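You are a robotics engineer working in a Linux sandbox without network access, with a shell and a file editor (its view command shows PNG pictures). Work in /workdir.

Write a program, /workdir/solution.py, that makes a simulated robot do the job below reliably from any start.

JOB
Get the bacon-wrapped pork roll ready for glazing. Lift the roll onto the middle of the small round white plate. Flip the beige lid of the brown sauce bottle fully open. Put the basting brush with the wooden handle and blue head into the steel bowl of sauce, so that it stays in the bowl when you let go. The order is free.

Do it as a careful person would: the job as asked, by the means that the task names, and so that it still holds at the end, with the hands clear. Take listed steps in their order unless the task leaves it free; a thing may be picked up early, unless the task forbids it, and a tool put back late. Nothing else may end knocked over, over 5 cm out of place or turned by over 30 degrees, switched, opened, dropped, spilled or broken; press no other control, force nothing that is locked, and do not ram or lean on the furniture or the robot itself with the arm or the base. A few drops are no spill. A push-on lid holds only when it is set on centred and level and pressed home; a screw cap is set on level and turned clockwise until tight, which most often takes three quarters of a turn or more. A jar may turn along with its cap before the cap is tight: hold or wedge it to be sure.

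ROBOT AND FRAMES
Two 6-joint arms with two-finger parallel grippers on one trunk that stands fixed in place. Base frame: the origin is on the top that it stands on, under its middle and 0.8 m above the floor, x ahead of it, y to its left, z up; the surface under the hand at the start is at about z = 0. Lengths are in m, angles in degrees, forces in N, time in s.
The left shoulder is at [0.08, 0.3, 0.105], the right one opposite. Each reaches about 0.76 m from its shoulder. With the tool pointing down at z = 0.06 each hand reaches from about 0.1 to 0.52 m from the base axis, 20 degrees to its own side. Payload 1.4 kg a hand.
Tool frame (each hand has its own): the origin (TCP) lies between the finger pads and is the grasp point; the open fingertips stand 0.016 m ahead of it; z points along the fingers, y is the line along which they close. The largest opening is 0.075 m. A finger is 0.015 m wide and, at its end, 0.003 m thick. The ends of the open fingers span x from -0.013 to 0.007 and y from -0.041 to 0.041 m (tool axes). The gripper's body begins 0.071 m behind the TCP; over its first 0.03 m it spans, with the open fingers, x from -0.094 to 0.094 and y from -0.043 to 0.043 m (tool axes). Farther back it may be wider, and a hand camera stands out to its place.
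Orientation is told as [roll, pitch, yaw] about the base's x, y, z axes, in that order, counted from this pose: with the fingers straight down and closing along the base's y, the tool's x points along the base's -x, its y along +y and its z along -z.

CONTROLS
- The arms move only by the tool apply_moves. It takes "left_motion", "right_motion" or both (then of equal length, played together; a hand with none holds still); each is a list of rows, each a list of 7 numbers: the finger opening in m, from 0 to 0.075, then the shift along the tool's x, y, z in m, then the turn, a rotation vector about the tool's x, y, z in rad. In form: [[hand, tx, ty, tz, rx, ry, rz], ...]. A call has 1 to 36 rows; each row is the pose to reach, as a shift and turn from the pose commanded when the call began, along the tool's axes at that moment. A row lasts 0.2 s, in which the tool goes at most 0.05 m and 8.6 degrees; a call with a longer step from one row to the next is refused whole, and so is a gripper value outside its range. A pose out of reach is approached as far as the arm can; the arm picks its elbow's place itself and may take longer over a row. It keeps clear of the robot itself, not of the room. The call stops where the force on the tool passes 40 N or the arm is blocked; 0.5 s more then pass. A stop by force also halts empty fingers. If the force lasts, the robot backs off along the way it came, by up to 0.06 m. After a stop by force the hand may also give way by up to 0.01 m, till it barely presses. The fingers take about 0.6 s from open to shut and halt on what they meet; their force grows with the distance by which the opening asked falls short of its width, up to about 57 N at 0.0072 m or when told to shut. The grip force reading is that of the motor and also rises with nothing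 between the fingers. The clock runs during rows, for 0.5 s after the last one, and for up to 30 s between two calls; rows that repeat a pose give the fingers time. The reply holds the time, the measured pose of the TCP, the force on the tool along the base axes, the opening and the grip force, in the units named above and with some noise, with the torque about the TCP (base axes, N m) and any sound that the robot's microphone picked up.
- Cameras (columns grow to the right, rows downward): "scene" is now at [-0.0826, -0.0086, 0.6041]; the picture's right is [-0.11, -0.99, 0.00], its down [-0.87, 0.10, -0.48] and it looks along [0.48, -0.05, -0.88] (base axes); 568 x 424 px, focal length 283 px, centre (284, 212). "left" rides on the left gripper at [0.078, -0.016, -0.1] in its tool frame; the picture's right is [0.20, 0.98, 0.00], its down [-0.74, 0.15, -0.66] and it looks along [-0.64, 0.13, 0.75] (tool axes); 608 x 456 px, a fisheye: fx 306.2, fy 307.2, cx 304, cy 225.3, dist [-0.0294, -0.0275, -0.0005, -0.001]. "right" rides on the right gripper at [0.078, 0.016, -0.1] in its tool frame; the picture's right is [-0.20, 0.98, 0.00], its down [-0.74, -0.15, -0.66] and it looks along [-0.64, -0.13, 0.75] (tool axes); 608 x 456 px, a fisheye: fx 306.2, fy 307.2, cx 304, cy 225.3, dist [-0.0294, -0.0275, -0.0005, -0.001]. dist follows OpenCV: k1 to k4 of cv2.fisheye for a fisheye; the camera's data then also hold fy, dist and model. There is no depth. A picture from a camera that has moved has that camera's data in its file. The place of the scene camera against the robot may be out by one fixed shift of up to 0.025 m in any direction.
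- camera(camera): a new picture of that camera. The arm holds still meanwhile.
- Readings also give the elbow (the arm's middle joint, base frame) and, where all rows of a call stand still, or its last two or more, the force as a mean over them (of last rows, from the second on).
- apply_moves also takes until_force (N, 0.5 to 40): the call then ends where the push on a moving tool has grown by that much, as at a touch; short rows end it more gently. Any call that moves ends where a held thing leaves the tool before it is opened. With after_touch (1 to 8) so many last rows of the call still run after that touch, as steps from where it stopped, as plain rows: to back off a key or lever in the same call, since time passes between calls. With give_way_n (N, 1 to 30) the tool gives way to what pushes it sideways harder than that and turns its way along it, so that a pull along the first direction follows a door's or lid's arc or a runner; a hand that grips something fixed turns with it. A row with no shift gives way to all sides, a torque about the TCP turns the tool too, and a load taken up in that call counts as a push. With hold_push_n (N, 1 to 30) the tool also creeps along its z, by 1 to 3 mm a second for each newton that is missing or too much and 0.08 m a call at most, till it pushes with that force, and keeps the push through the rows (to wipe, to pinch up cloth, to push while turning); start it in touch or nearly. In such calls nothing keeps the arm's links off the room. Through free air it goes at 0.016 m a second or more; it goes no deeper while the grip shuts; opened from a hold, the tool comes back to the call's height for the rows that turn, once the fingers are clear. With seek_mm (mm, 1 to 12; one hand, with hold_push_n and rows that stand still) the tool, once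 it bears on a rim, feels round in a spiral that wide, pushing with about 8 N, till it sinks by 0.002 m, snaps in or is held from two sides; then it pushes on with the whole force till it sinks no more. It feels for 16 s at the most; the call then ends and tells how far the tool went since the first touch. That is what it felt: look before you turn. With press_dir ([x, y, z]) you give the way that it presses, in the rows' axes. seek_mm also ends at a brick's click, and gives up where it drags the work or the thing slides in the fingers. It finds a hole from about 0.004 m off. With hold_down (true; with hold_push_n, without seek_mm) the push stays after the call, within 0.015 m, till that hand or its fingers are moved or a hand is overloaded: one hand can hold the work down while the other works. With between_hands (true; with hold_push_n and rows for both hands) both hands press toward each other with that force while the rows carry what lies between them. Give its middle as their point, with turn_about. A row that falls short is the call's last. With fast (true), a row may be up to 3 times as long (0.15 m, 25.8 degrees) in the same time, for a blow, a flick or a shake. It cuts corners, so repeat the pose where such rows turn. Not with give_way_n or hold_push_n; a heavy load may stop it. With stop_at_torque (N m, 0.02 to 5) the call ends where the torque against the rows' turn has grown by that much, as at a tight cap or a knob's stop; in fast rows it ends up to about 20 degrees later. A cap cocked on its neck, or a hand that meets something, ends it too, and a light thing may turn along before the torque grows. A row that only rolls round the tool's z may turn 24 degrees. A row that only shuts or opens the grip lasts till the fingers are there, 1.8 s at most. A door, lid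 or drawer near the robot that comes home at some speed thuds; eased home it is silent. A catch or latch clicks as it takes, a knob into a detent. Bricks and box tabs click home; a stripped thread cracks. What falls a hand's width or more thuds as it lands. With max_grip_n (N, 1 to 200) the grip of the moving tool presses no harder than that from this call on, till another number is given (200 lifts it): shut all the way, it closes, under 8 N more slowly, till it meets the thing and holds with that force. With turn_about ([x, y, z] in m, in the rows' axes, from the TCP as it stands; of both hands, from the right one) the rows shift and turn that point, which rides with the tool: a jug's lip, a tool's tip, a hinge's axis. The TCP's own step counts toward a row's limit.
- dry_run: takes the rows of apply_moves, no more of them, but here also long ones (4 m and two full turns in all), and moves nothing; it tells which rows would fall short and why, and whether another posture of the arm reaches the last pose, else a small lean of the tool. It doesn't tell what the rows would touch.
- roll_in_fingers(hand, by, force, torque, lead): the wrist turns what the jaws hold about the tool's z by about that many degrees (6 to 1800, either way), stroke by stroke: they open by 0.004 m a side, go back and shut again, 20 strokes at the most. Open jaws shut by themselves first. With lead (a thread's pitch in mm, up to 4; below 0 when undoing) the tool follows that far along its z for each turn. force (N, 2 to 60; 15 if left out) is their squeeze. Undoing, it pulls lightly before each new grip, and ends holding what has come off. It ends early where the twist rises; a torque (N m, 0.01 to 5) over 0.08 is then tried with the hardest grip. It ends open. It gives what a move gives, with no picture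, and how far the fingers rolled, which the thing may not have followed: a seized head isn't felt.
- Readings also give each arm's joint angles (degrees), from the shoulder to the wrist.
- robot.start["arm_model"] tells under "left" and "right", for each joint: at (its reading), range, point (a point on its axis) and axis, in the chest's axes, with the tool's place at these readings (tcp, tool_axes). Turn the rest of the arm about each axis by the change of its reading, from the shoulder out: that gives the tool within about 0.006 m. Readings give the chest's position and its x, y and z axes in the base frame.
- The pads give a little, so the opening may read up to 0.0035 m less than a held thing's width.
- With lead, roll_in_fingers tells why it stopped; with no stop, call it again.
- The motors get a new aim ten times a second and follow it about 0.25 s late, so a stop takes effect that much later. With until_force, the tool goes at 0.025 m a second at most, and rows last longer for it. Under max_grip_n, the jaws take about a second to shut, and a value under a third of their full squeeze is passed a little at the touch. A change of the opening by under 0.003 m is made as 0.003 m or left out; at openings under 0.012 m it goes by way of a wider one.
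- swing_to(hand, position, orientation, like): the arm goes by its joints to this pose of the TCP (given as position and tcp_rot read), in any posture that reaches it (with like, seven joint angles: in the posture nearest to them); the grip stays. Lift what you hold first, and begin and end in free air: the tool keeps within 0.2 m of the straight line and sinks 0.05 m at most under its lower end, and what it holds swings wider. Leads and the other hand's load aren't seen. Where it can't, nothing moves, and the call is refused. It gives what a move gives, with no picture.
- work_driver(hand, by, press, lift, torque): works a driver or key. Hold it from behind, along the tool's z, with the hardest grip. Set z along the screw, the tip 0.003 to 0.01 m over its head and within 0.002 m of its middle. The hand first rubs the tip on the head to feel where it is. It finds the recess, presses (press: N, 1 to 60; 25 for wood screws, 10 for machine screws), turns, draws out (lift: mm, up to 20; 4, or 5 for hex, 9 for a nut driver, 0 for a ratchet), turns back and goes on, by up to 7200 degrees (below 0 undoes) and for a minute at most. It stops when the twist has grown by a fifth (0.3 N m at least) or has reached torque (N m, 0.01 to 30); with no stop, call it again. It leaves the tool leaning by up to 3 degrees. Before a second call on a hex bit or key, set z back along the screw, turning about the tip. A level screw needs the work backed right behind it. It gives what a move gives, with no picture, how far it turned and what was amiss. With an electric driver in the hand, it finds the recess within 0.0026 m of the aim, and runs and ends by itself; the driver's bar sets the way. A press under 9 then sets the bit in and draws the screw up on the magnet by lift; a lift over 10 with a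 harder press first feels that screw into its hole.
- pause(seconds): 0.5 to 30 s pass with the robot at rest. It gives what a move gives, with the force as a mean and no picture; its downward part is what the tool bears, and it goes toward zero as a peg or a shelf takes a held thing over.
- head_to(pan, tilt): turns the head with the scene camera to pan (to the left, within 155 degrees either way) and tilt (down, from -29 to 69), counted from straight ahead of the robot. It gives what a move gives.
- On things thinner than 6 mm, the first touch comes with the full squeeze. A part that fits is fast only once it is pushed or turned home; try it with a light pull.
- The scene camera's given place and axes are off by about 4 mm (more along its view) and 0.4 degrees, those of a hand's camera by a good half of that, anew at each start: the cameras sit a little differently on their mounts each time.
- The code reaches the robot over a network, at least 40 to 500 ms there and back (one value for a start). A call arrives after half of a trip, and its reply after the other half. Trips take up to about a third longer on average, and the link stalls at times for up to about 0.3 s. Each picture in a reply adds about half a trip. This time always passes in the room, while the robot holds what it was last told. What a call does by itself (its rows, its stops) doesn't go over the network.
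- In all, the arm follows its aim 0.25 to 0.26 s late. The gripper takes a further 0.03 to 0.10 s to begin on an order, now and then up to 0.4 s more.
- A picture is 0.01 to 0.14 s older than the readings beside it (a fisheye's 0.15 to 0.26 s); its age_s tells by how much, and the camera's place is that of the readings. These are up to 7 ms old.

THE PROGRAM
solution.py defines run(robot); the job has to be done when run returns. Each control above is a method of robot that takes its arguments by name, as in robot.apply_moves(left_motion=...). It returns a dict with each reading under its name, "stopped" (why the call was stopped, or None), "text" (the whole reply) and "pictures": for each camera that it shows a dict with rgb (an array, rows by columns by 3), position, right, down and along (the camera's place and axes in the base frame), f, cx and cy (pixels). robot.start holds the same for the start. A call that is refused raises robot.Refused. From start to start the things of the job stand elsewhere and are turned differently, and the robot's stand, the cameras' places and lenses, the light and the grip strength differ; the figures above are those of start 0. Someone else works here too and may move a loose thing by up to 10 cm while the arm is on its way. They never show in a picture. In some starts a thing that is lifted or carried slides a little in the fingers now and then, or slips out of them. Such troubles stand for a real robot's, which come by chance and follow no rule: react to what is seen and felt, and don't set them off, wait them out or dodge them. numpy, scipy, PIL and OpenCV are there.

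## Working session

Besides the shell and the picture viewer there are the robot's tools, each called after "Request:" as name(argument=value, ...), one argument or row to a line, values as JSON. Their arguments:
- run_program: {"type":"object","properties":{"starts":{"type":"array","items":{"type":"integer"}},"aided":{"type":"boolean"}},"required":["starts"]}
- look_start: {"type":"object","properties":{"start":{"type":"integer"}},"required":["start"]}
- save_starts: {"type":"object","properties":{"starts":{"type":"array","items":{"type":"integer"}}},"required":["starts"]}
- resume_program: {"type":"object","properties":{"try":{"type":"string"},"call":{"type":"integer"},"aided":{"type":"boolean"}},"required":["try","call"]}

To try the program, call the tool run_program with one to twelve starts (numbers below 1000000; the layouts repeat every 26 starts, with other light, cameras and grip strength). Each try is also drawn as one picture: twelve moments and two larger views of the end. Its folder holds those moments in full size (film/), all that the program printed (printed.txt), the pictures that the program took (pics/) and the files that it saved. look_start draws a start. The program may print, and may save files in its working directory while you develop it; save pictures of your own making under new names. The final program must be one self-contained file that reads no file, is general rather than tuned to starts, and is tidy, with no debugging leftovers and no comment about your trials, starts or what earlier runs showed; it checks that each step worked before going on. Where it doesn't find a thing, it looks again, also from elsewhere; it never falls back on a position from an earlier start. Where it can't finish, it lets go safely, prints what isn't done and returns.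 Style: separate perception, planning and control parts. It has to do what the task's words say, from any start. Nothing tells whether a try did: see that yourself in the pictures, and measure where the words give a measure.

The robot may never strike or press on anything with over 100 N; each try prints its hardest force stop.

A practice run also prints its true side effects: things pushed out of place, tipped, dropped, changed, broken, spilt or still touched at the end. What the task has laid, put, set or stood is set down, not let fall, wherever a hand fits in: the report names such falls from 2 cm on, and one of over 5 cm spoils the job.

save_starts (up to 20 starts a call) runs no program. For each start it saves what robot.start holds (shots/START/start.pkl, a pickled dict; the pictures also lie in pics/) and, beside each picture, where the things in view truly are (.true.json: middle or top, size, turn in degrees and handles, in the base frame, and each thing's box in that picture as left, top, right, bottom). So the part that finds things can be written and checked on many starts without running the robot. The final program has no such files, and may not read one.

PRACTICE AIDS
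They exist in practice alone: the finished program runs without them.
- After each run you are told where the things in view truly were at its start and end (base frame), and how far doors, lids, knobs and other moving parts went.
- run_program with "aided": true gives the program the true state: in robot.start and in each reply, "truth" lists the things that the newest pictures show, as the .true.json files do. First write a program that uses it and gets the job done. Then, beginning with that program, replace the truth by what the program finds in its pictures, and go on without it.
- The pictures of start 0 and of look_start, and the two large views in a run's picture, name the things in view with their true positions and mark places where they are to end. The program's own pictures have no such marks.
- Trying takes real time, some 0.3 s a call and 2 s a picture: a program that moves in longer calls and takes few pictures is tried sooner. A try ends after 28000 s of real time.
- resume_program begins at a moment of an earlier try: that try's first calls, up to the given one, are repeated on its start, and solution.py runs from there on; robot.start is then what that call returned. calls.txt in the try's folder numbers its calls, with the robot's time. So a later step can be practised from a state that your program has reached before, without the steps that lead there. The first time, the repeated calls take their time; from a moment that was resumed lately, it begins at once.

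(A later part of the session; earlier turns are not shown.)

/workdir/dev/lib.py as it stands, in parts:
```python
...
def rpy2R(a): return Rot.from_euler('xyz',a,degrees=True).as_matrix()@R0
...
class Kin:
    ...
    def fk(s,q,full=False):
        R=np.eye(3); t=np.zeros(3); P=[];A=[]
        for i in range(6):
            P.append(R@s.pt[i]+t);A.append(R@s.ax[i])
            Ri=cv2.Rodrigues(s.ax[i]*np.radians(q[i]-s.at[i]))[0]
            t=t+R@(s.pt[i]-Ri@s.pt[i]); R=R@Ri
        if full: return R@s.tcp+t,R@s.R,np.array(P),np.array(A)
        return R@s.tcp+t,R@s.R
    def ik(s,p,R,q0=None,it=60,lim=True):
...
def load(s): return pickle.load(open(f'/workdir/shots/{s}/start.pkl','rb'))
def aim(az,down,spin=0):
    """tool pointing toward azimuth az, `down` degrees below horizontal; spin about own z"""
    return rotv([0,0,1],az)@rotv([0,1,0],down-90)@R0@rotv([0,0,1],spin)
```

View /workdir/view/a.png

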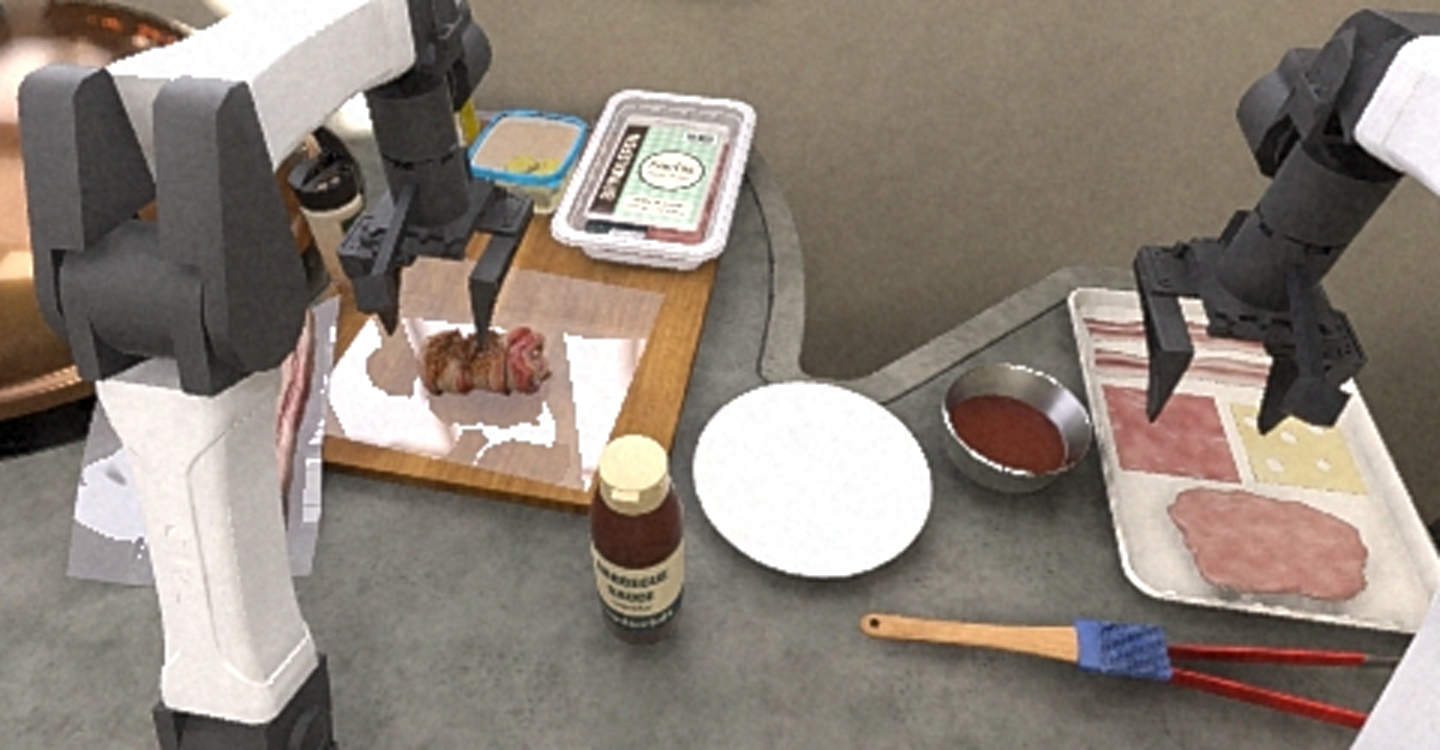

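```bash
cd /workdir; cat > dev/ctl.py <<'E'
class Bot:
    def __init__(s,robot):
        s.r=robot; s.last=robot.start
        s.cmd={h:s.pose(h) for h in ('left','right')}
        s.grip={h:s.last[h+'_gripper_width'] for h in s.cmd}
    def pose(s,h): return np.array(s.last[h+'_position']),rpy2R(s.last[h+'_tcp_rot'])
    def rows(s,h,p,R,g,n):
        p0,R0_=s.cmd[h]; d=R0_.T@(p-p0); w=Rot.from_matrix(R0_.T@R).as_rotvec()
        return [[g,*(d*k/n),*(w*k/n)] for k in range(1,n+1)]
    def need(s,h,p,R,step,turn):
        p0,R0_=s.cmd[h]
        return max(1,int(np.ceil(max(np.linalg.norm(p-p0)/step,np.degrees(Rot.from_matrix(R0_.T@R).magnitude())/turn))))
    def move(s,h,p=None,R=None,g=None,step=0.03,turn=7,hold=0,quiet=False,**kw):
        p=s.cmd[h][0] if p is None else np.array(p,float); R=s.cmd[h][1] if R is None else R
        if g is not None: s.grip[h]=g
        rows=s.rows(h,p,R,s.grip[h],min(36-hold,s.need(h,p,R,step,turn))); rows+=[rows[-1]]*hold
        s.last=s.r.apply_moves(**{h+'_motion':[[float(x) for x in r] for r in rows]},**kw)
        s.cmd[h]=(p,R)
        pm,Rm=s.pose(h)
        if s.last['stopped']: s.cmd[h]=(pm,Rm)
        if not quiet: print(h,'t',s.last['clock'],'cmd',p.round(4),'err mm',((pm-p)*1000).round(1),'rot',np.degrees(Rot.from_matrix(Rm@R.T).as_rotvec()).round(1),'F',s.last[h+'_contact_force'],'w',s.last[h+'_gripper_width'],s.last[h+'_finger_force'],s.last['stopped'],list(s.last['pictures']))
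        return s.last
    def pic(s,c,name=None):
        r=s.r.camera(camera=c); s.last={**s.last,**r}
        if name: pickle.dump(s.last,open(name+'.pkl','wb'))
        return r['pictures'][c]
E
cat > dev/e1.py <<'E'
def run(robot):
    import os; print(os.getcwd(), os.listdir('.'), os.path.exists('/workdir/dev'))
    b=Bot(robot)
    r=b.move('left',[.36,.3,.25],aim(0,65)); print(r['text'])
    b.move('right',[.36,-.3,.25],aim(0,65))
    r=robot.head_to(pan=0,tilt=62); print(r['text'], r['pictures'].keys())
    b.pic('scene','s0')
    b.move('left',[.22,.16,.27],aim(-42,55)); b.pic('left','l0')
    b.move('left',[.205,.138,.21],aim(-48,45)); b.pic('left','l1')
    b.move('left',[.19,.155,.15],aim(-48,20)); b.pic('left','l2')
    b.move('left',[.19,.155,.26],aim(-48,45))
    b.move('left',[.42,.28,.16],aim(0,80)); b.pic('left','l3')
    b.move('right',[.25,-.15,.16],aim(30,85)); b.pic('right','r0')
    b.move('right',[.25,-.15,.07],aim(0,90)); b.pic('right','r1')
    b.move('right',[.25,-.15,.16],aim(30,85))
    b.move('right',[.42,-.185,.12],aim(10,80)); b.pic('right','r2')
    b.move('right',[.3,-.185,.2],aim(10,70))
    b.move('right',[.2,0.02,.2],aim(64,30)); b.pic('right','r3')
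    print(b.last['text'])
E
cat > mk.sh <<'E'
#!/bin/sh
cd /workdir; cat "$@" > solution.py; python3 -m py_compile solution.py && echo built
E
chmod +x mk.sh; ./mk.sh dev/lib.py dev/ctl.py dev/e1.py
```

```text
built
```

Request:
run_program(
  starts=[0],
  aided=true,
)

```text
start 0: the program ran to its end; ended at 25 s after 23 calls; force stops 0; side effects: none; picture: runs/003_start0/film.png
truly, at the start (base frame, m): bacon-wrapped pork roll middle [0.438, 0.284, 0.043]; side plate top [0.38, -0.02, 0.006], turned -90.0 degrees; sauce flip lid middle [0.239, 0.1, 0.191], turned to -0.0 degrees (shut 0.0, open 150.0); pastry brush middle [0.251, -0.171, 0.022], turned -92.0 degrees; steel sauce bowl middle [0.44, -0.185, 0.026], turned -90.0 degrees; clear zip bag middle [0.466, 0.287, 0.02], its own corners [[0.355, 0.435, 0.02], [0.329, 0.163, 0.02], [0.578, 0.139, 0.02], [0.604, 0.411, 0.02]], 100% lying open; pounded pork cutlet middle [0.376, -0.386, 0.007]; ham slice middle [0.487, -0.337, 0.003], its own corners [[0.437, -0.287, 0.003], [0.437, -0.387, 0.003], [0.537, -0.387, 0.003], [0.537, -0.287, 0.003]], 100% lying open; white prep tray middle [0.485, -0.39, 0.008], turned -90.0 degrees; tongs middle [0.268, -0.386, 0.015], turned -90.0 degrees; slab of sliced bacon middle [0.354, 0.474, 0.026]; shaker flap middle [0.539, 0.442, 0.167], turned to 62.0 degrees (shut 0.0, open 130.0); black sifter cap middle [0.542, 0.448, 0.145], turned -90.0 degrees; barbecue rub shaker middle [0.542, 0.448, 0.086], turned -90.0 degrees; Swiss cheese slice middle [0.487, -0.445, 0.003], its own corners [[0.442, -0.4, 0.003], [0.442, -0.49, 0.003], [0.532, -0.49, 0.003], [0.532, -0.4, 0.003]], 100% lying open; bamboo cutting board middle [0.59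, 0.287, 0.01], turned -92.0 degrees
truly, at the end (base frame, m): bacon-wrapped pork roll middle [0.438, 0.284, 0.043]; side plate top [0.38, -0.02, 0.006], turned -90.0 degrees; sauce flip lid middle [0.239, 0.1, 0.191], turned to -0.0 degrees (shut 0.0, open 150.0); pastry brush middle [0.242, -0.099, 0.006], turned -95.0 degrees; steel sauce bowl middle [0.44, -0.185, 0.026], turned -90.0 degrees; barbecue sauce bottle middle [0.24, 0.1, 0.093], turned -90.0 degrees; clear zip bag middle [0.466, 0.287, 0.02], its own corners [[0.355, 0.435, 0.02], [0.329, 0.163, 0.02], [0.578, 0.139, 0.02], [0.604, 0.411, 0.02]], 100% lying open; shaker flap middle [0.539, 0.442, 0.167], turned to 62.0 degrees (shut 0.0, open 130.0); black sifter cap middle [0.542, 0.448, 0.145], turned -90.0 degrees; side plate middle [0.38, -0.02, 0.01], turned -90.0 degrees; bamboo cutting board middle [0.59, 0.287, 0.01], turned -92.0 degrees; barbecue rub shaker middle [0.542, 0.448, 0.086], turned -90.0 degrees; slab of sliced bacon middle [0.354, 0.474, 0.026]; bacon wrapper middle [0.346, 0.498, 0.018], its own corners [[0.187, 0.54, 0.023], [0.229, 0.368, 0.0], [0.525, 0.465, 0.02], [0.382, 0.596, 0.07]], 99% lying open; pickle slice middle [0.696, 0.301, 0.045], turned -90.0 degrees; pickle slice middle [0.699, 0.301, 0.037], turned 88.0 degrees
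truly, parts that move: sauce flip lid turns from 0 (shut) to 150 (open) degrees: -0 at the start, -0 to -0 on the way, -0 at the end; shaker flap turns from 0 (shut) to 130 (open) degrees: 62 at the start, 62 to 62 on the way, 62 at the end
ger_force: 0.0
right_joint angles: [0.3, 24.8, 0.0, 72.9, 81.8, 89.7, 0.6]
right_elbow: [0.1911, -0.2992, 0.3449]
left joints allow a turn about the tool's z of: [120.0, -120.0]
chest position: [-0.0002, -0.0, 0.1052]
chest axes: [[1.0, 0.0, 0.0], [0.0, 1.0, 0.0], [0.0, 0.0, 1.0]]
head pan, tilt: [-6.3, 61.2]
right t 3.1 cmd [ 0.36 -0.3   0.25] err mm [-0.1  1.2 -1.6] rot [ 0.2  0.6 -0.1] F [-0.1, -0.9, -2.2] w 0.075 0.1 None []
clock: 4.3
left_position: [0.3602, 0.2993, 0.2482]
left_tcp_rot: [-0.2, -24.9, 0.1]
left_contact_force: [0.5, -0.5, -1.3]
left_wrist_torque: [-0.01, 0.0, 0.05]
left_gripper_width: 0.075
left_finger_force: 0.1
left_joint angles: [0.0, -1.1, 0.0, 77.6, 78.6, 89.9, 0.1]
left_elbow: [0.075, 0.3, 0.3692]
right_position: [0.36, -0.2988, 0.2485]
right_tcp_rot: [0.2, -24.5, -0.2]
right_contact_force: [0.7, -0.6, -1.0]
right_wrist_torque: [0.03, 0.04, 0.0]
right_gripper_width: 0.075
right_finger_force: 0.1
right_joint angles: [0.1, -0.7, 0.0, 77.0, 79.3, 89.9, 0.3]
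right_elbow: [0.0768, -0.3, 0.3691]
chest position: [-0.0002, -0.0, 0.1052]
chest axes: [[1.0, 0.0, 0.0], [0.0, 1.0, 0.0], [0.0, 0.0, 1.0]]
head pan, tilt: [-0.1, 62.0] dict_keys([])
left t 6.4 cmd [0.22 0.16 0.27] err mm [-1.7  0.9  0.4] rot [-0.   0.3 -0.4] F [1.4, 0.2, 2.1] w 0.075 0.0 None []
left t 7.7 cmd [0.205 0.138 0.21 ] err mm [-1.1  1.  -0.5] rot [0.3 0.1 0.1] F [1.0, -0.1, 1.5] w 0.075 0.1 None []
left t 8.9 cmd [0.19  0.155 0.15 ] err mm [ 6.5 -7.1 24.6] rot [6.3 5.9 0.5] F [-1.3, -1.4, 3.9] w 0.075 0.0 None []
left t 10.4 cmd [0.19  0.155 0.26 ] err mm [ 16.5 -19.7  19.3] rot [ 6.5  6.  -0.7] F [1.1, 1.4, -2.4] w 0.075 0.0 None []
left t 13.0 cmd [0.42 0.28 0.16] err mm [ -6.2 -16.8  17. ] rot [ 5.3  2.6 -3.6] F [-5.2, 0.7, -3.2] w 0.075 0.0 None []
right t 15.1 cmd [ 0.25 -0.15  0.16] err mm [ 0.6 -1.5  1. ] rot [-0.3 -0.1 -0.1] F [2.4, 0.3, 1.3] w 0.075 0.0 None []
right t 16.8 cmd [ 0.25 -0.15  0.07] err mm [-0.4  0.   1.5] rot [-0.3 -0.4  0.3] F [0.3, -0.5, 1.3] w 0.075 0.2 None []
right t 18.4 cmd [ 0.25 -0.15  0.16] err mm [ 0.6  0.5 -0.7] rot [-0.   0.2 -0.2] F [-1.9, -0.6, -1.9] w 0.075 0.1 None []
right t 20.2 cmd [ 0.42  -0.185  0.12 ] err mm [0.8 1.4 0.4] rot [ 0.1 -0.1  0.2] F [-4.4, -1.9, -1.6] w 0.075 0.0 None []
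right t 21.9 cmd [ 0.3   -0.185  0.2  ] err mm [0.9 1.1 0. ] rot [0.2 0.  0.3] F [1.2, 0.5, 1.3] w 0.075 0.1 None []
right t 24.5 cmd [0.2  0.02 0.2 ] err mm [ 0.1 -1.3 -0.2] rot [-0.3 -0.  -0.5] F [-0.6, -1.7, 1.4] w 0.075 0.1 None []
taken
```

```bash
cd /workdir; ls runs/003_start0 runs/003_start0/*/; head -12 runs/003_start0/printed.txt; cat runs/003_start0/calls.txt | cut -c1-250; python3 - <<'E'
import pickle,cv2,numpy as np,glob
d='/workdir/runs/003_start0/'
P=lambda n:list(pickle.load(open(glob.glob(d+'**/'+n+'.pkl',recursive=True)[0],'rb'))['pictures'].values())[0]['rgb'][:,:,::-1]
cv2.imwrite('/workdir/view/a.png',np.vstack([np.hstack([P(n) for n in r]) for r in (('l0','l1','l2'),('r0','r1','r2'),('l3','r3','r3'))]))
print(pickle.load(open(glob.glob(d+'**/r3.pkl',recursive=True)[0],'rb'))['truth'])
E
```

```text
runs/003_start0:
calls.txt
film
film.png
l0.pkl
l1.pkl
l2.pkl
l3.pkl
pics
printed.txt
r0.pkl
r1.pkl
r2.pkl
r3.pkl
s0.pkl
solution.py

runs/003_start0/film/:
00_0s.png
01_0s.png
02_4s.png
03_4s.png
04_10s.png
05_10s.png
06_17s.png
07_17s.png
08_22s.png
09_22s.png
10_25s.png
11_25s.png

runs/003_start0/pics/:
000_left.json
000_left.png
000_right.json
000_right.png
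000_scene.json
000_scene.png
004_scene.json
004_scene.png
006_left.json
006_left.png
008_left.json
008_left.png
010_left.json
010_left.png
014_left.json
014_left.png
016_right.json
016_right.png
019_right.json
019_right.png
022_right.json
022_right.png
026_right.json
026_right.png
/workdir/runs/003_start0 ['.link', 'solution.py', 'printed.txt', 'pics'] True
left t 1.6 cmd [0.36 0.3  0.25] err mm [ 0.1 -0.9 -2.1] rot [-0.2  0.1 -0.1] F [0.7, -1.9, -2.4] w 0.075 0.1 None []
clock: 1.6
left_position: [0.3601, 0.2991, 0.2479]
left_tcp_rot: [-0.2, -24.9, 0.0]
left_contact_force: [0.7, -1.9, -2.4]
left_wrist_torque: [-0.01, -0.06, 0.04]
left_gripper_width: 0.075
left_finger_force: 0.1
left_joint angles: [0.0, -1.1, 0.0, 77.6, 78.6, 89.8, 0.1]
left_elbow: [0.075, 0.3, 0.3692]
right_position: [0.3995, -0.2973, 0.1309]
1 1.6 s apply_moves
2 3.1 s apply_moves
3 4.3 s head_to
4 4.3 s camera
5 6.4 s apply_moves
6 6.4 s camera
7 7.7 s apply_moves
8 7.7 s camera
9 8.9 s apply_moves
10 9.0 s camera
11 10.4 s apply_moves
12 13.0 s apply_moves
13 13.1 s camera
14 15.1 s apply_moves
15 15.2 s camera
16 16.8 s apply_moves
17 16.8 s camera
18 18.4 s apply_moves
19 20.2 s apply_moves
20 20.3 s camera
21 21.9 s apply_moves
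22 24.5 s apply_moves
23 24.6 s camera
[{'name': 'bacon-wrapped pork roll', 'centre': [0.438, 0.284, 0.043], 'corners': [[0.469, 0.234, 0.046], [0.456, 0.331, 0.045], [0.404, 0.325, 0.044], [0.425, 0.235, 0.037]], 'top_z': 0.069}, {'name': 'side plate', 'top': [0.38, -0.02, 0.006], 'size': [0.117, 0.117], 'yaw': -90.0}, {'name': 'sauce flip lid', 'centre': [0.239, 0.1, 0.191], 'handles': [[0.215, 0.1, 0.191]], 'moves': 'turns', 'axis': [0.0, 1.0, 0.0], 'pivot': [0.261, 0.1, 0.187], 'now': -0.0, 'shut_open': [0.0, 150.0]}, {'name': 'pastry brush', 'centre': [0.242, -0.099, 0.006], 'size': [0.206, 0.036, 0.011], 'yaw': -95.0, 'tilt': 0, 'foot_top_z': [0.0, 0.011], 'handles': [[0.245, -0.06, 0.005]]}, {'name': 'steel sauce bowl', 'centre': [0.44, -0.185, 0.026], 'size': [0.12, 0.117, 0.053], 'yaw': -90.0, 'tilt': 0, 'foot_top_z': [0.0, 0.053]}, {'name': 'barbecue sauce bottle', 'centre': [0.24, 0.1, 0.093], 'size': [0.062, 0.059, 0.186], 'yaw': -90.0, 'tilt': 0, 'foot_top_z': [0.0, 0.187]}, {'name': 'clear zip bag', 'centre': [0.466, 0.287, 0.02], 'corners': [[0.604, 0.411, 0.02], [0.355, 0.435, 0.02], [0.329, 0.163, 0.02], [0.578, 0.139, 0.02]], 'top_z': 0.021, 'own_corners': [[0.355, 0.435, 0.02], [0.329, 0.163, 0.02], [0.578, 0.139, 0.02], [0.604, 0.411, 0.02]], 'lies_open': 1.0}, {'name': 'shaker flap', 'centre': [0.539, 0.442, 0.167], 'handles': [[0.537, 0.436, 0.182]], 'moves': 'turns', 'axis': [-0.95, 0.31, 0.0], 'pivot': [0.542, 0.448, 0.157], 'now': 62.0, 'shut_open': [0.0, 130.0]}, {'name': 'black sifter cap', 'centre': [0.542, 0.448, 0.145], 'size': [0.055, 0.055, 0.022], 'yaw': -90.0, 'tilt': 0, 'foot_top_z': [0.134, 0.156]}, {'name': 'side plate', 'centre': [0.38, -0.02, 0.01], 'size': [0.2, 0.197, 0.02], 'yaw': -90.0, 'tilt': 0, 'foot_top_z': [0.0, 0.02]}, {'name':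 'bamboo cutting board', 'centre': [0.59, 0.287, 0.01], 'size': [0.386, 0.538, 0.02], 'yaw': -92.0, 'tilt': 0, 'foot_top_z': [0.0, 0.02]}, {'name': 'barbecue rub shaker', 'centre': [0.542, 0.448, 0.086], 'size': [0.054, 0.054, 0.131], 'yaw': -90.0, 'tilt': 0, 'foot_top_z': [0.02, 0.151]}, {'name': 'slab of sliced bacon', 'centre': [0.354, 0.474, 0.026], 'corners': [[0.492, 0.482, 0.027], [0.467, 0.538, 0.028], [0.228, 0.484, 0.003], [0.246, 0.409, 0.015]], 'top_z': 0.045}, {'name': 'bacon wrapper', 'centre': [0.346, 0.498, 0.018], 'corners': [[0.525, 0.465, 0.02], [0.483, 0.546, 0.02], [0.187, 0.54, 0.023], [0.229, 0.368, 0.0]], 'top_z': 0.07, 'own_corners': [[0.187, 0.54, 0.023], [0.229, 0.368, 0.0], [0.525, 0.465, 0.02], [0.382, 0.596, 0.07]], 'lies_open': 0.99}, {'name': 'pickle slice', 'centre': [0.696, 0.301, 0.045], 'size': [0.029, 0.021, 0.008], 'yaw': -90.0, 'tilt': 0, 'foot_top_z': [0.041, 0.05]}, {'name': 'pickle slice', 'centre': [0.699, 0.301, 0.037], 'size': [0.028, 0.022, 0.008], 'yaw': 88.0, 'tilt': 0, 'foot_top_z': [0.032, 0.041]}]
```

View /workdir/view/a.png

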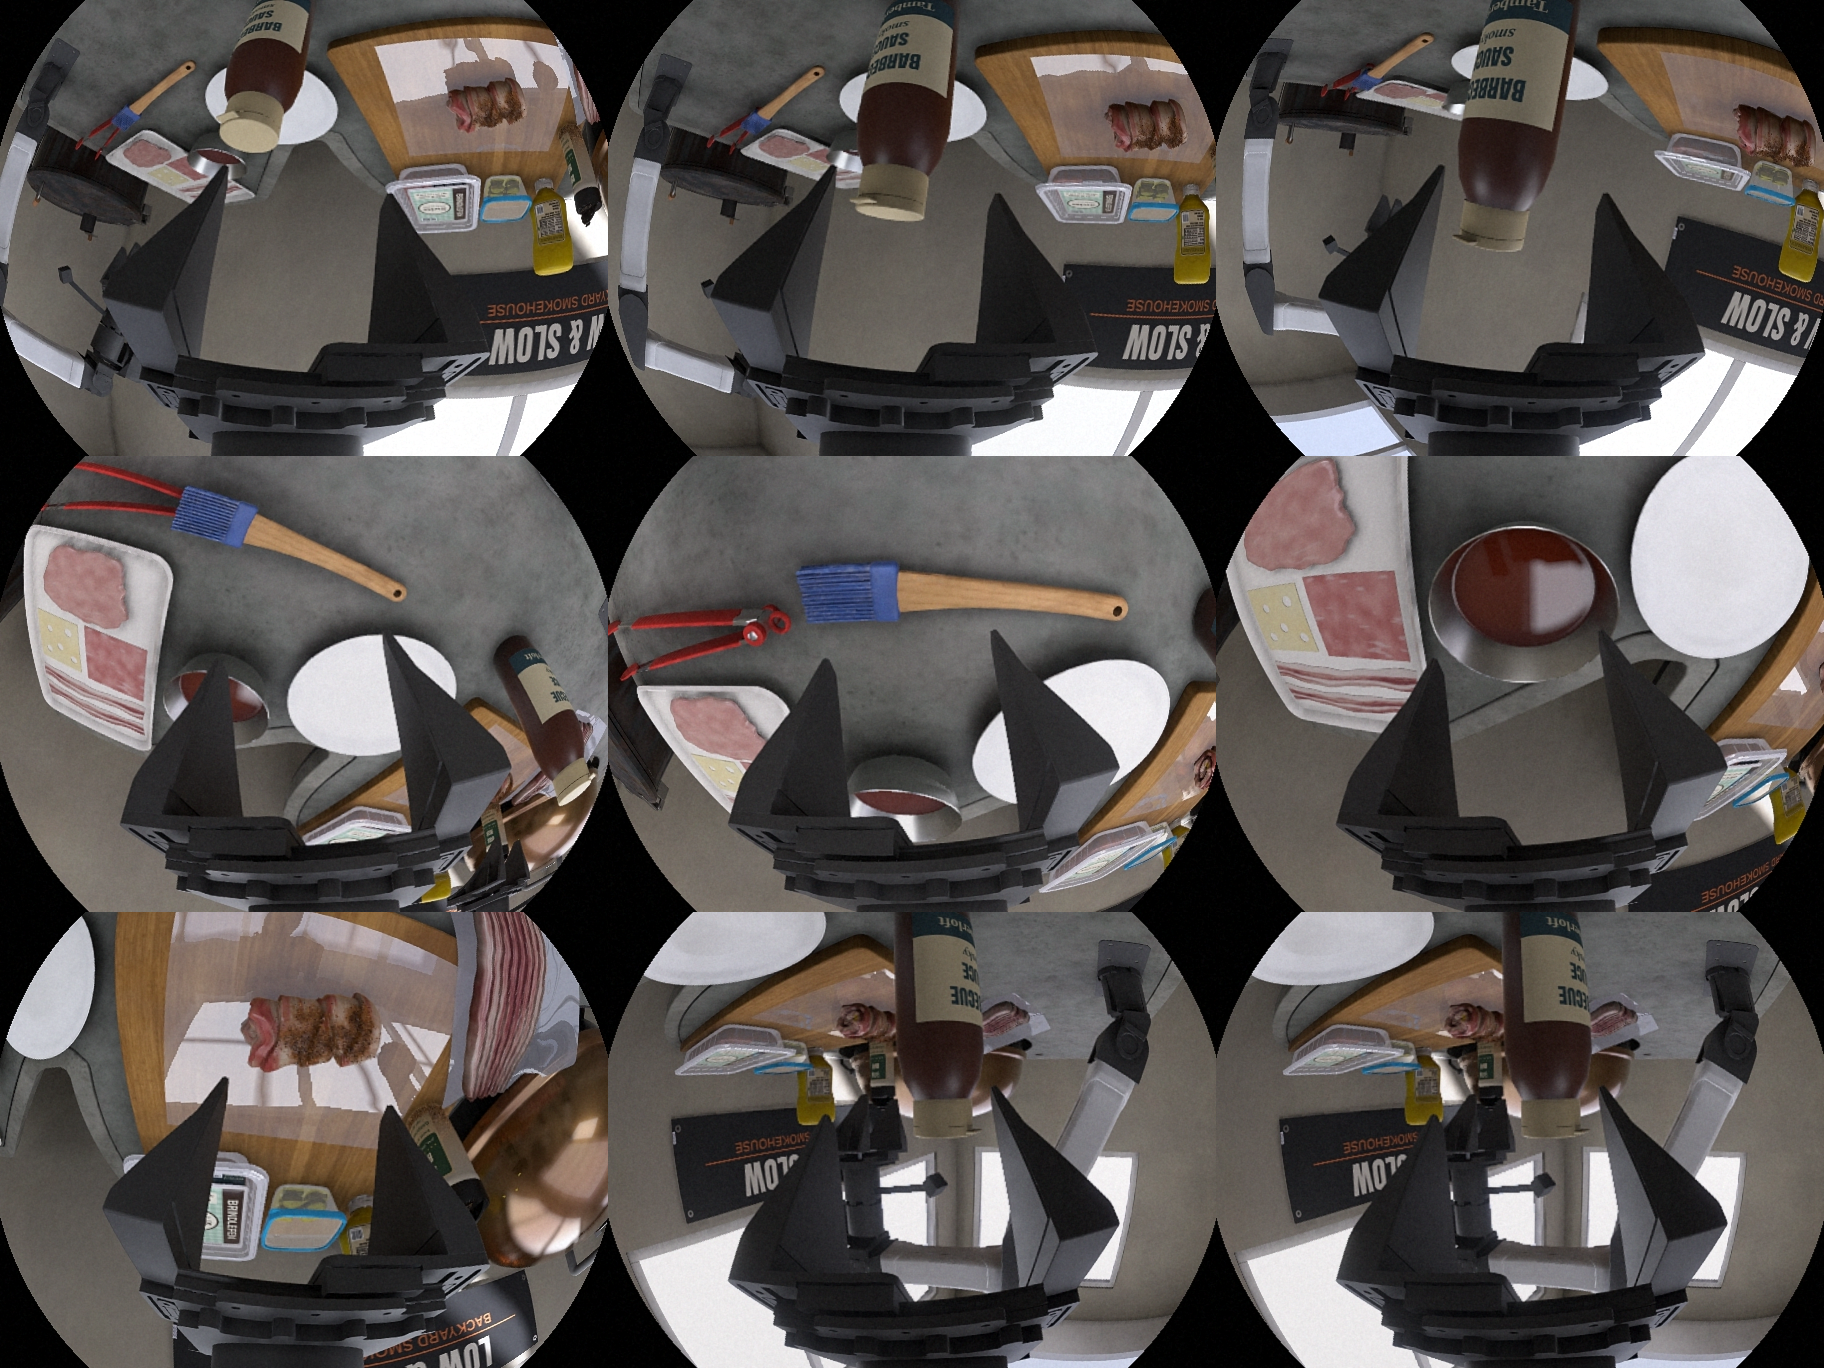

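```bash
cd /workdir; python3 - <<'E'
import pickle,cv2,numpy as np,glob
d='/workdir/runs/003_start0/'
P=lambda n:list(pickle.load(open(d+n+'.pkl','rb'))['pictures'].values())[0]['rgb'][:,:,::-1]
def Z(n,x,y): return np.clip(cv2.resize(P(n)[y-45:y+45,x-60:x+60][::-1,::-1],None,fx=5,fy=5,interpolation=cv2.INTER_CUBIC)*1.3,0,255).astype(np.uint8)
cv2.imwrite('/workdir/view/a.png',np.vstack([np.hstack([Z('l0',250,120),Z('l1',285,190)]),np.hstack([Z('l2',280,225),Z('r3',340,205)])]))
E
```

```text
(no output)
```

View /workdir/view/a.png

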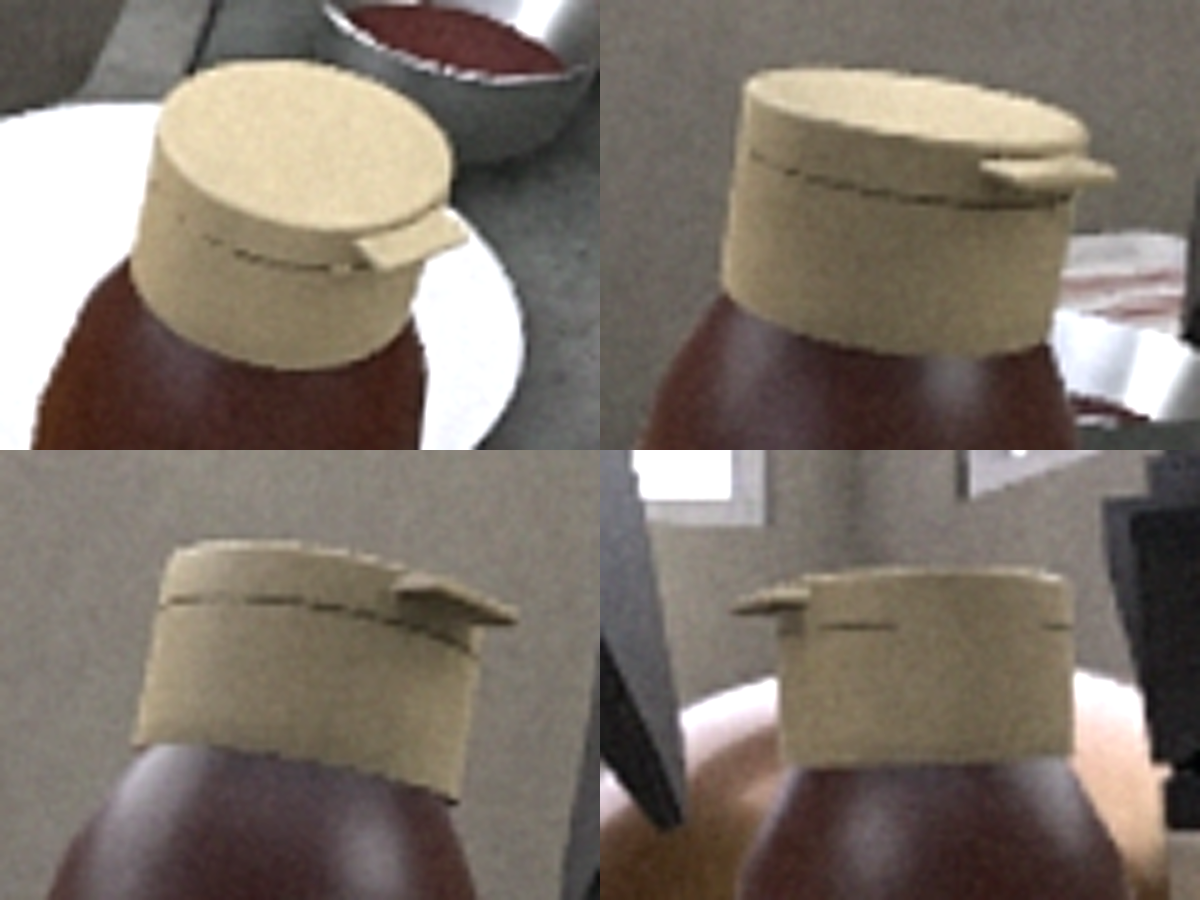

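```bash
cd /workdir; cat > dev/cam.py <<'E'
class Cam:
    def __init__(s,pic):
        s.rgb=np.asarray(pic['rgb']); s.p=np.array(pic['position'],float)
        s.R=Rot.from_matrix(np.column_stack([pic['right'],pic['down'],pic['along']])).as_matrix()
        s.f=np.array([pic['f'],pic.get('fy',pic['f'])]); s.c=np.array([pic['cx'],pic['cy']])-0.5
        s.k=np.array(pic['dist']) if pic.get('model')=='fisheye' else None
    def proj(s,P,p=None,R=None):
        X=(np.asarray(P,float)-(s.p if p is None else p))@(s.R if R is None else R)
        if s.k is None: return X[...,:2]/X[...,2:]*s.f+s.c
        r=np.maximum(np.hypot(X[...,0],X[...,1]),1e-9); t=np.arctan2(r,X[...,2]); t2=t*t;k=s.k
        td=t*(1+t2*(k[0]+t2*(k[1]+t2*(k[2]+t2*k[3]))))
        return X[...,:2]*(td/r)[...,None]*s.f+s.c
    def ray(s,uv):
        m=(np.asarray(uv,float)-s.c)/s.f
        if s.k is None: d=np.concatenate([m,np.ones_like(m[...,:1])],-1); d/=np.linalg.norm(d,axis=-1,keepdims=True)
        else:
            td=np.maximum(np.hypot(m[...,0],m[...,1]),1e-9); T=np.linspace(0,1.45,600);t2=T*T;k=s.k
            t=np.interp(td,T*(1+t2*(k[0]+t2*(k[1]+t2*(k[2]+t2*k[3])))),T)
            d=np.concatenate([m*(np.sin(t)/td)[...,None],np.cos(t)[...,None]],-1)
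        return d@s.R.T
    def onz(s,uv,z):
        d=s.ray(uv); return s.p+d*((z-s.p[2])/d[...,2:])
def circle(c,r,n=72):
    a=np.linspace(0,2*np.pi,n,endpoint=False); return np.array(c)+r*np.c_[np.cos(a),np.sin(a),0*a]
E
cat > dev/all.py <<'E'
exec(open('/workdir/dev/lib.py').read()); exec(open('/workdir/dev/cam.py').read())
np.set_printoptions(precision=4,suppress=True,linewidth=170)
E
python3 - <<'E'
exec(open('/workdir/dev/all.py').read())
d='/workdir/runs/003_start0/'
ims=[]
for n in ('l0','l3','r0','r2','s0','r3'):
    r=pickle.load(open(d+n+'.pkl','rb')); c=Cam(list(r['pictures'].values())[0]); im=c.rgb[:,:,::-1].copy()
    for C,rad in (([.38,-.02,.02],.1),([.44,-.185,.053],.06),([.24,.1,.195],.021),([.24,.1,0],.03),([.438,.284,.043],.003)):
        for u in c.proj(circle(C,rad)): cv2.circle(im,tuple(int(round(x)) for x in u),1,(0,255,0),-1)
    ims.append(cv2.copyMakeBorder(im,0,456-im.shape[0],0,608-im.shape[1],0))
cv2.imwrite('/workdir/view/a.png',np.vstack([np.hstack(ims[:3]),np.hstack(ims[3:])]))
E
```

```text
(no output)
```

View /workdir/view/a.png

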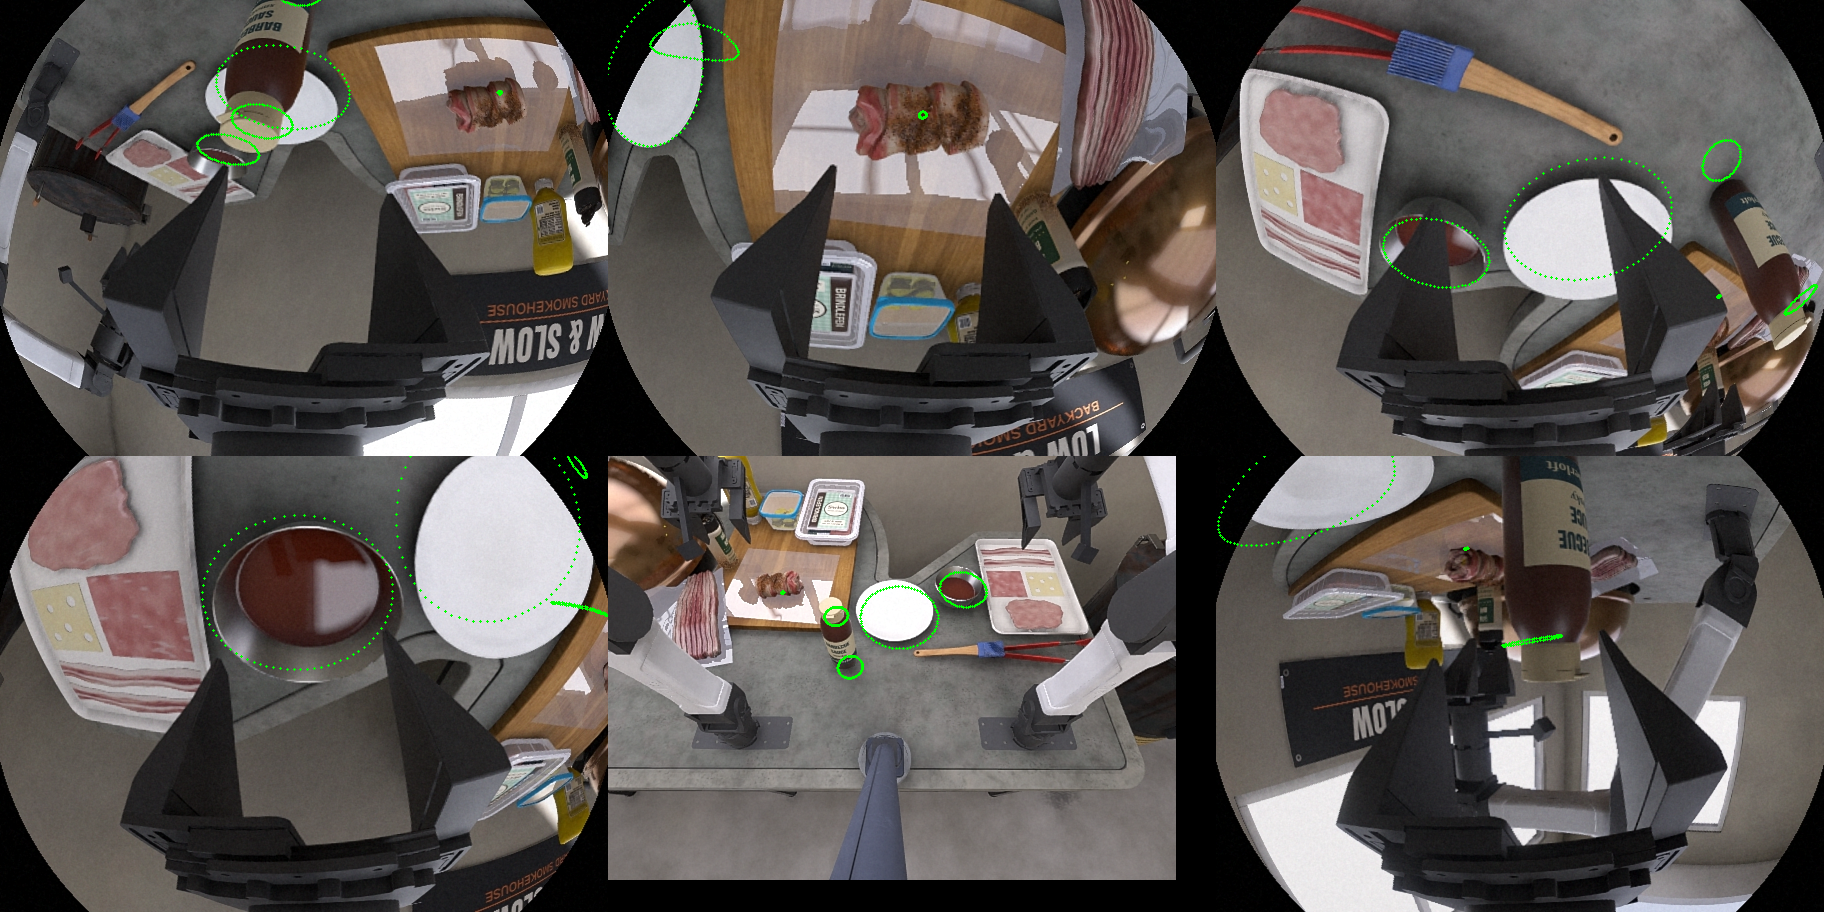

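```bash
cd /workdir; cat >> dev/ctl.py <<'E'
    def q(s,h): return np.array(s.last[h+'_joint angles'])[[0,1,3,4,5,6]]
    def kin(s,h):
        if not hasattr(s,'K'): s.K={k:Kin(s.r.start,k) for k in ('left','right')}
        return s.K[h]
    def path(s,h,poses,g=None,hold=0,quiet=False,**kw):
        if g is not None: s.grip[h]=g
        poses=list(poses)+[poses[-1]]*hold
        while poses:
            part,poses=poses[:36],poses[36:]; p0,R0_=s.cmd[h]
            rows=[[float(x) for x in (s.grip[h],*(R0_.T@(p-p0)),*Rot.from_matrix(R0_.T@R).as_rotvec())] for p,R in part]
            s.last=s.r.apply_moves(**{h+'_motion':rows},**kw); s.cmd[h]=part[-1]; p,R=part[-1]
            pm,Rm=s.pose(h)
            if not quiet: print(h,'t',s.last['clock'],'cmd',p.round(4),'err mm',((pm-p)*1000).round(1),'rot',np.degrees(Rot.from_matrix(Rm@R.T).as_rotvec()).round(1),'F',s.last[h+'_contact_force'],'w',s.last[h+'_gripper_width'],s.last[h+'_finger_force'],s.last['stopped'])
            if s.last['stopped']: s.cmd[h]=(pm,Rm); break
        return s.last
    def jmove(s,h,p,R,g=None,step=0.035,turn=7.5,**kw):
        K=s.kin(h); q0,_=K.ik(*s.cmd[h],s.q(h)); q1,e=K.ik(np.array(p,float),R,q0)
        if e>0.002: print('unreach',h,p,q1.round(0),e)
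        n=1
        while True:
            P=[K.fk(q0+(q1-q0)*k/n) for k in range(n+1)]
            if all(np.linalg.norm(a[0]-b[0])<step and np.degrees(Rot.from_matrix(a[1].T@b[1]).magnitude())<turn for a,b in zip(P,P[1:])): break
            n+=1
        return s.path(h,P[1:],g,**kw)
E
cat > dev/e2.py <<'E'
def run(robot):
    b=Bot(robot); rng=np.random.default_rng(1)
    print(robot.dry_run(left_motion=[[0.075,0,0,-0.01,0,0,0]])['text'])
    b.jmove('left',[.3,.36,.28],aim(10,55)); b.jmove('right',[.3,-.36,.28],aim(-10,55))
    robot.head_to(pan=0,tilt=58); b.pic('scene','s0')
    for h,sy in (('left',.3),('right',-.3)):
        K=b.kin(h); n=0
        while n<22:
            p=np.array([rng.uniform(.22,.45),np.sign(sy)*rng.uniform(-.03,.27),rng.uniform(.25,.33)])
            if h=='right' and p[1]<-.08 and p[0]>.3 and n>8: p[2]=rng.uniform(.14,.22)
            if h=='left' and p[0]>.38 and n>8: p[2]=rng.uniform(.14,.22)
            az=np.degrees(np.arctan2(p[1]-sy,p[0]-.06))
            R=aim(az+rng.uniform(-25,25),rng.uniform(45,85),rng.uniform(-50,50))
            q,e=K.ik(p,R)
            if e>5e-4 or (q<K.rng[:,0]+3).any() or (q>K.rng[:,1]-3).any(): continue
            q0=b.q(h); ok=True
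            for t in np.linspace(0,1,15):
                pp,RR=K.fk(q0+(q-q0)*t)
                for o in ([0,0,.016],[.09,0,-.1],[0,.05,-.06],[0,-.05,-.06]):
                    x=pp+RR@np.array(o)
                    if x[2]<.11 or (x[2]<.235 and np.hypot(x[0]-.24,np.clip(abs(x[1]-.05)-.05,0,1))<.09): ok=False
            if not ok: continue
            b.jmove(h,p,R,hold=2,quiet=True); b.pic(h,f'{h}{n:02d}'); n+=1
        b.jmove(h,b.cmd[h][0]*[1,1,0]+[0,0,.3],aim(np.degrees(np.arctan2(b.cmd[h][0][1]-sy,b.cmd[h][0][0]-.06)),50))
        b.jmove(h,[.3,sy*1.2,.28],aim(sy*30,55))
E
./mk.sh dev/lib.py dev/ctl.py dev/e2.py
```

```text
built
```

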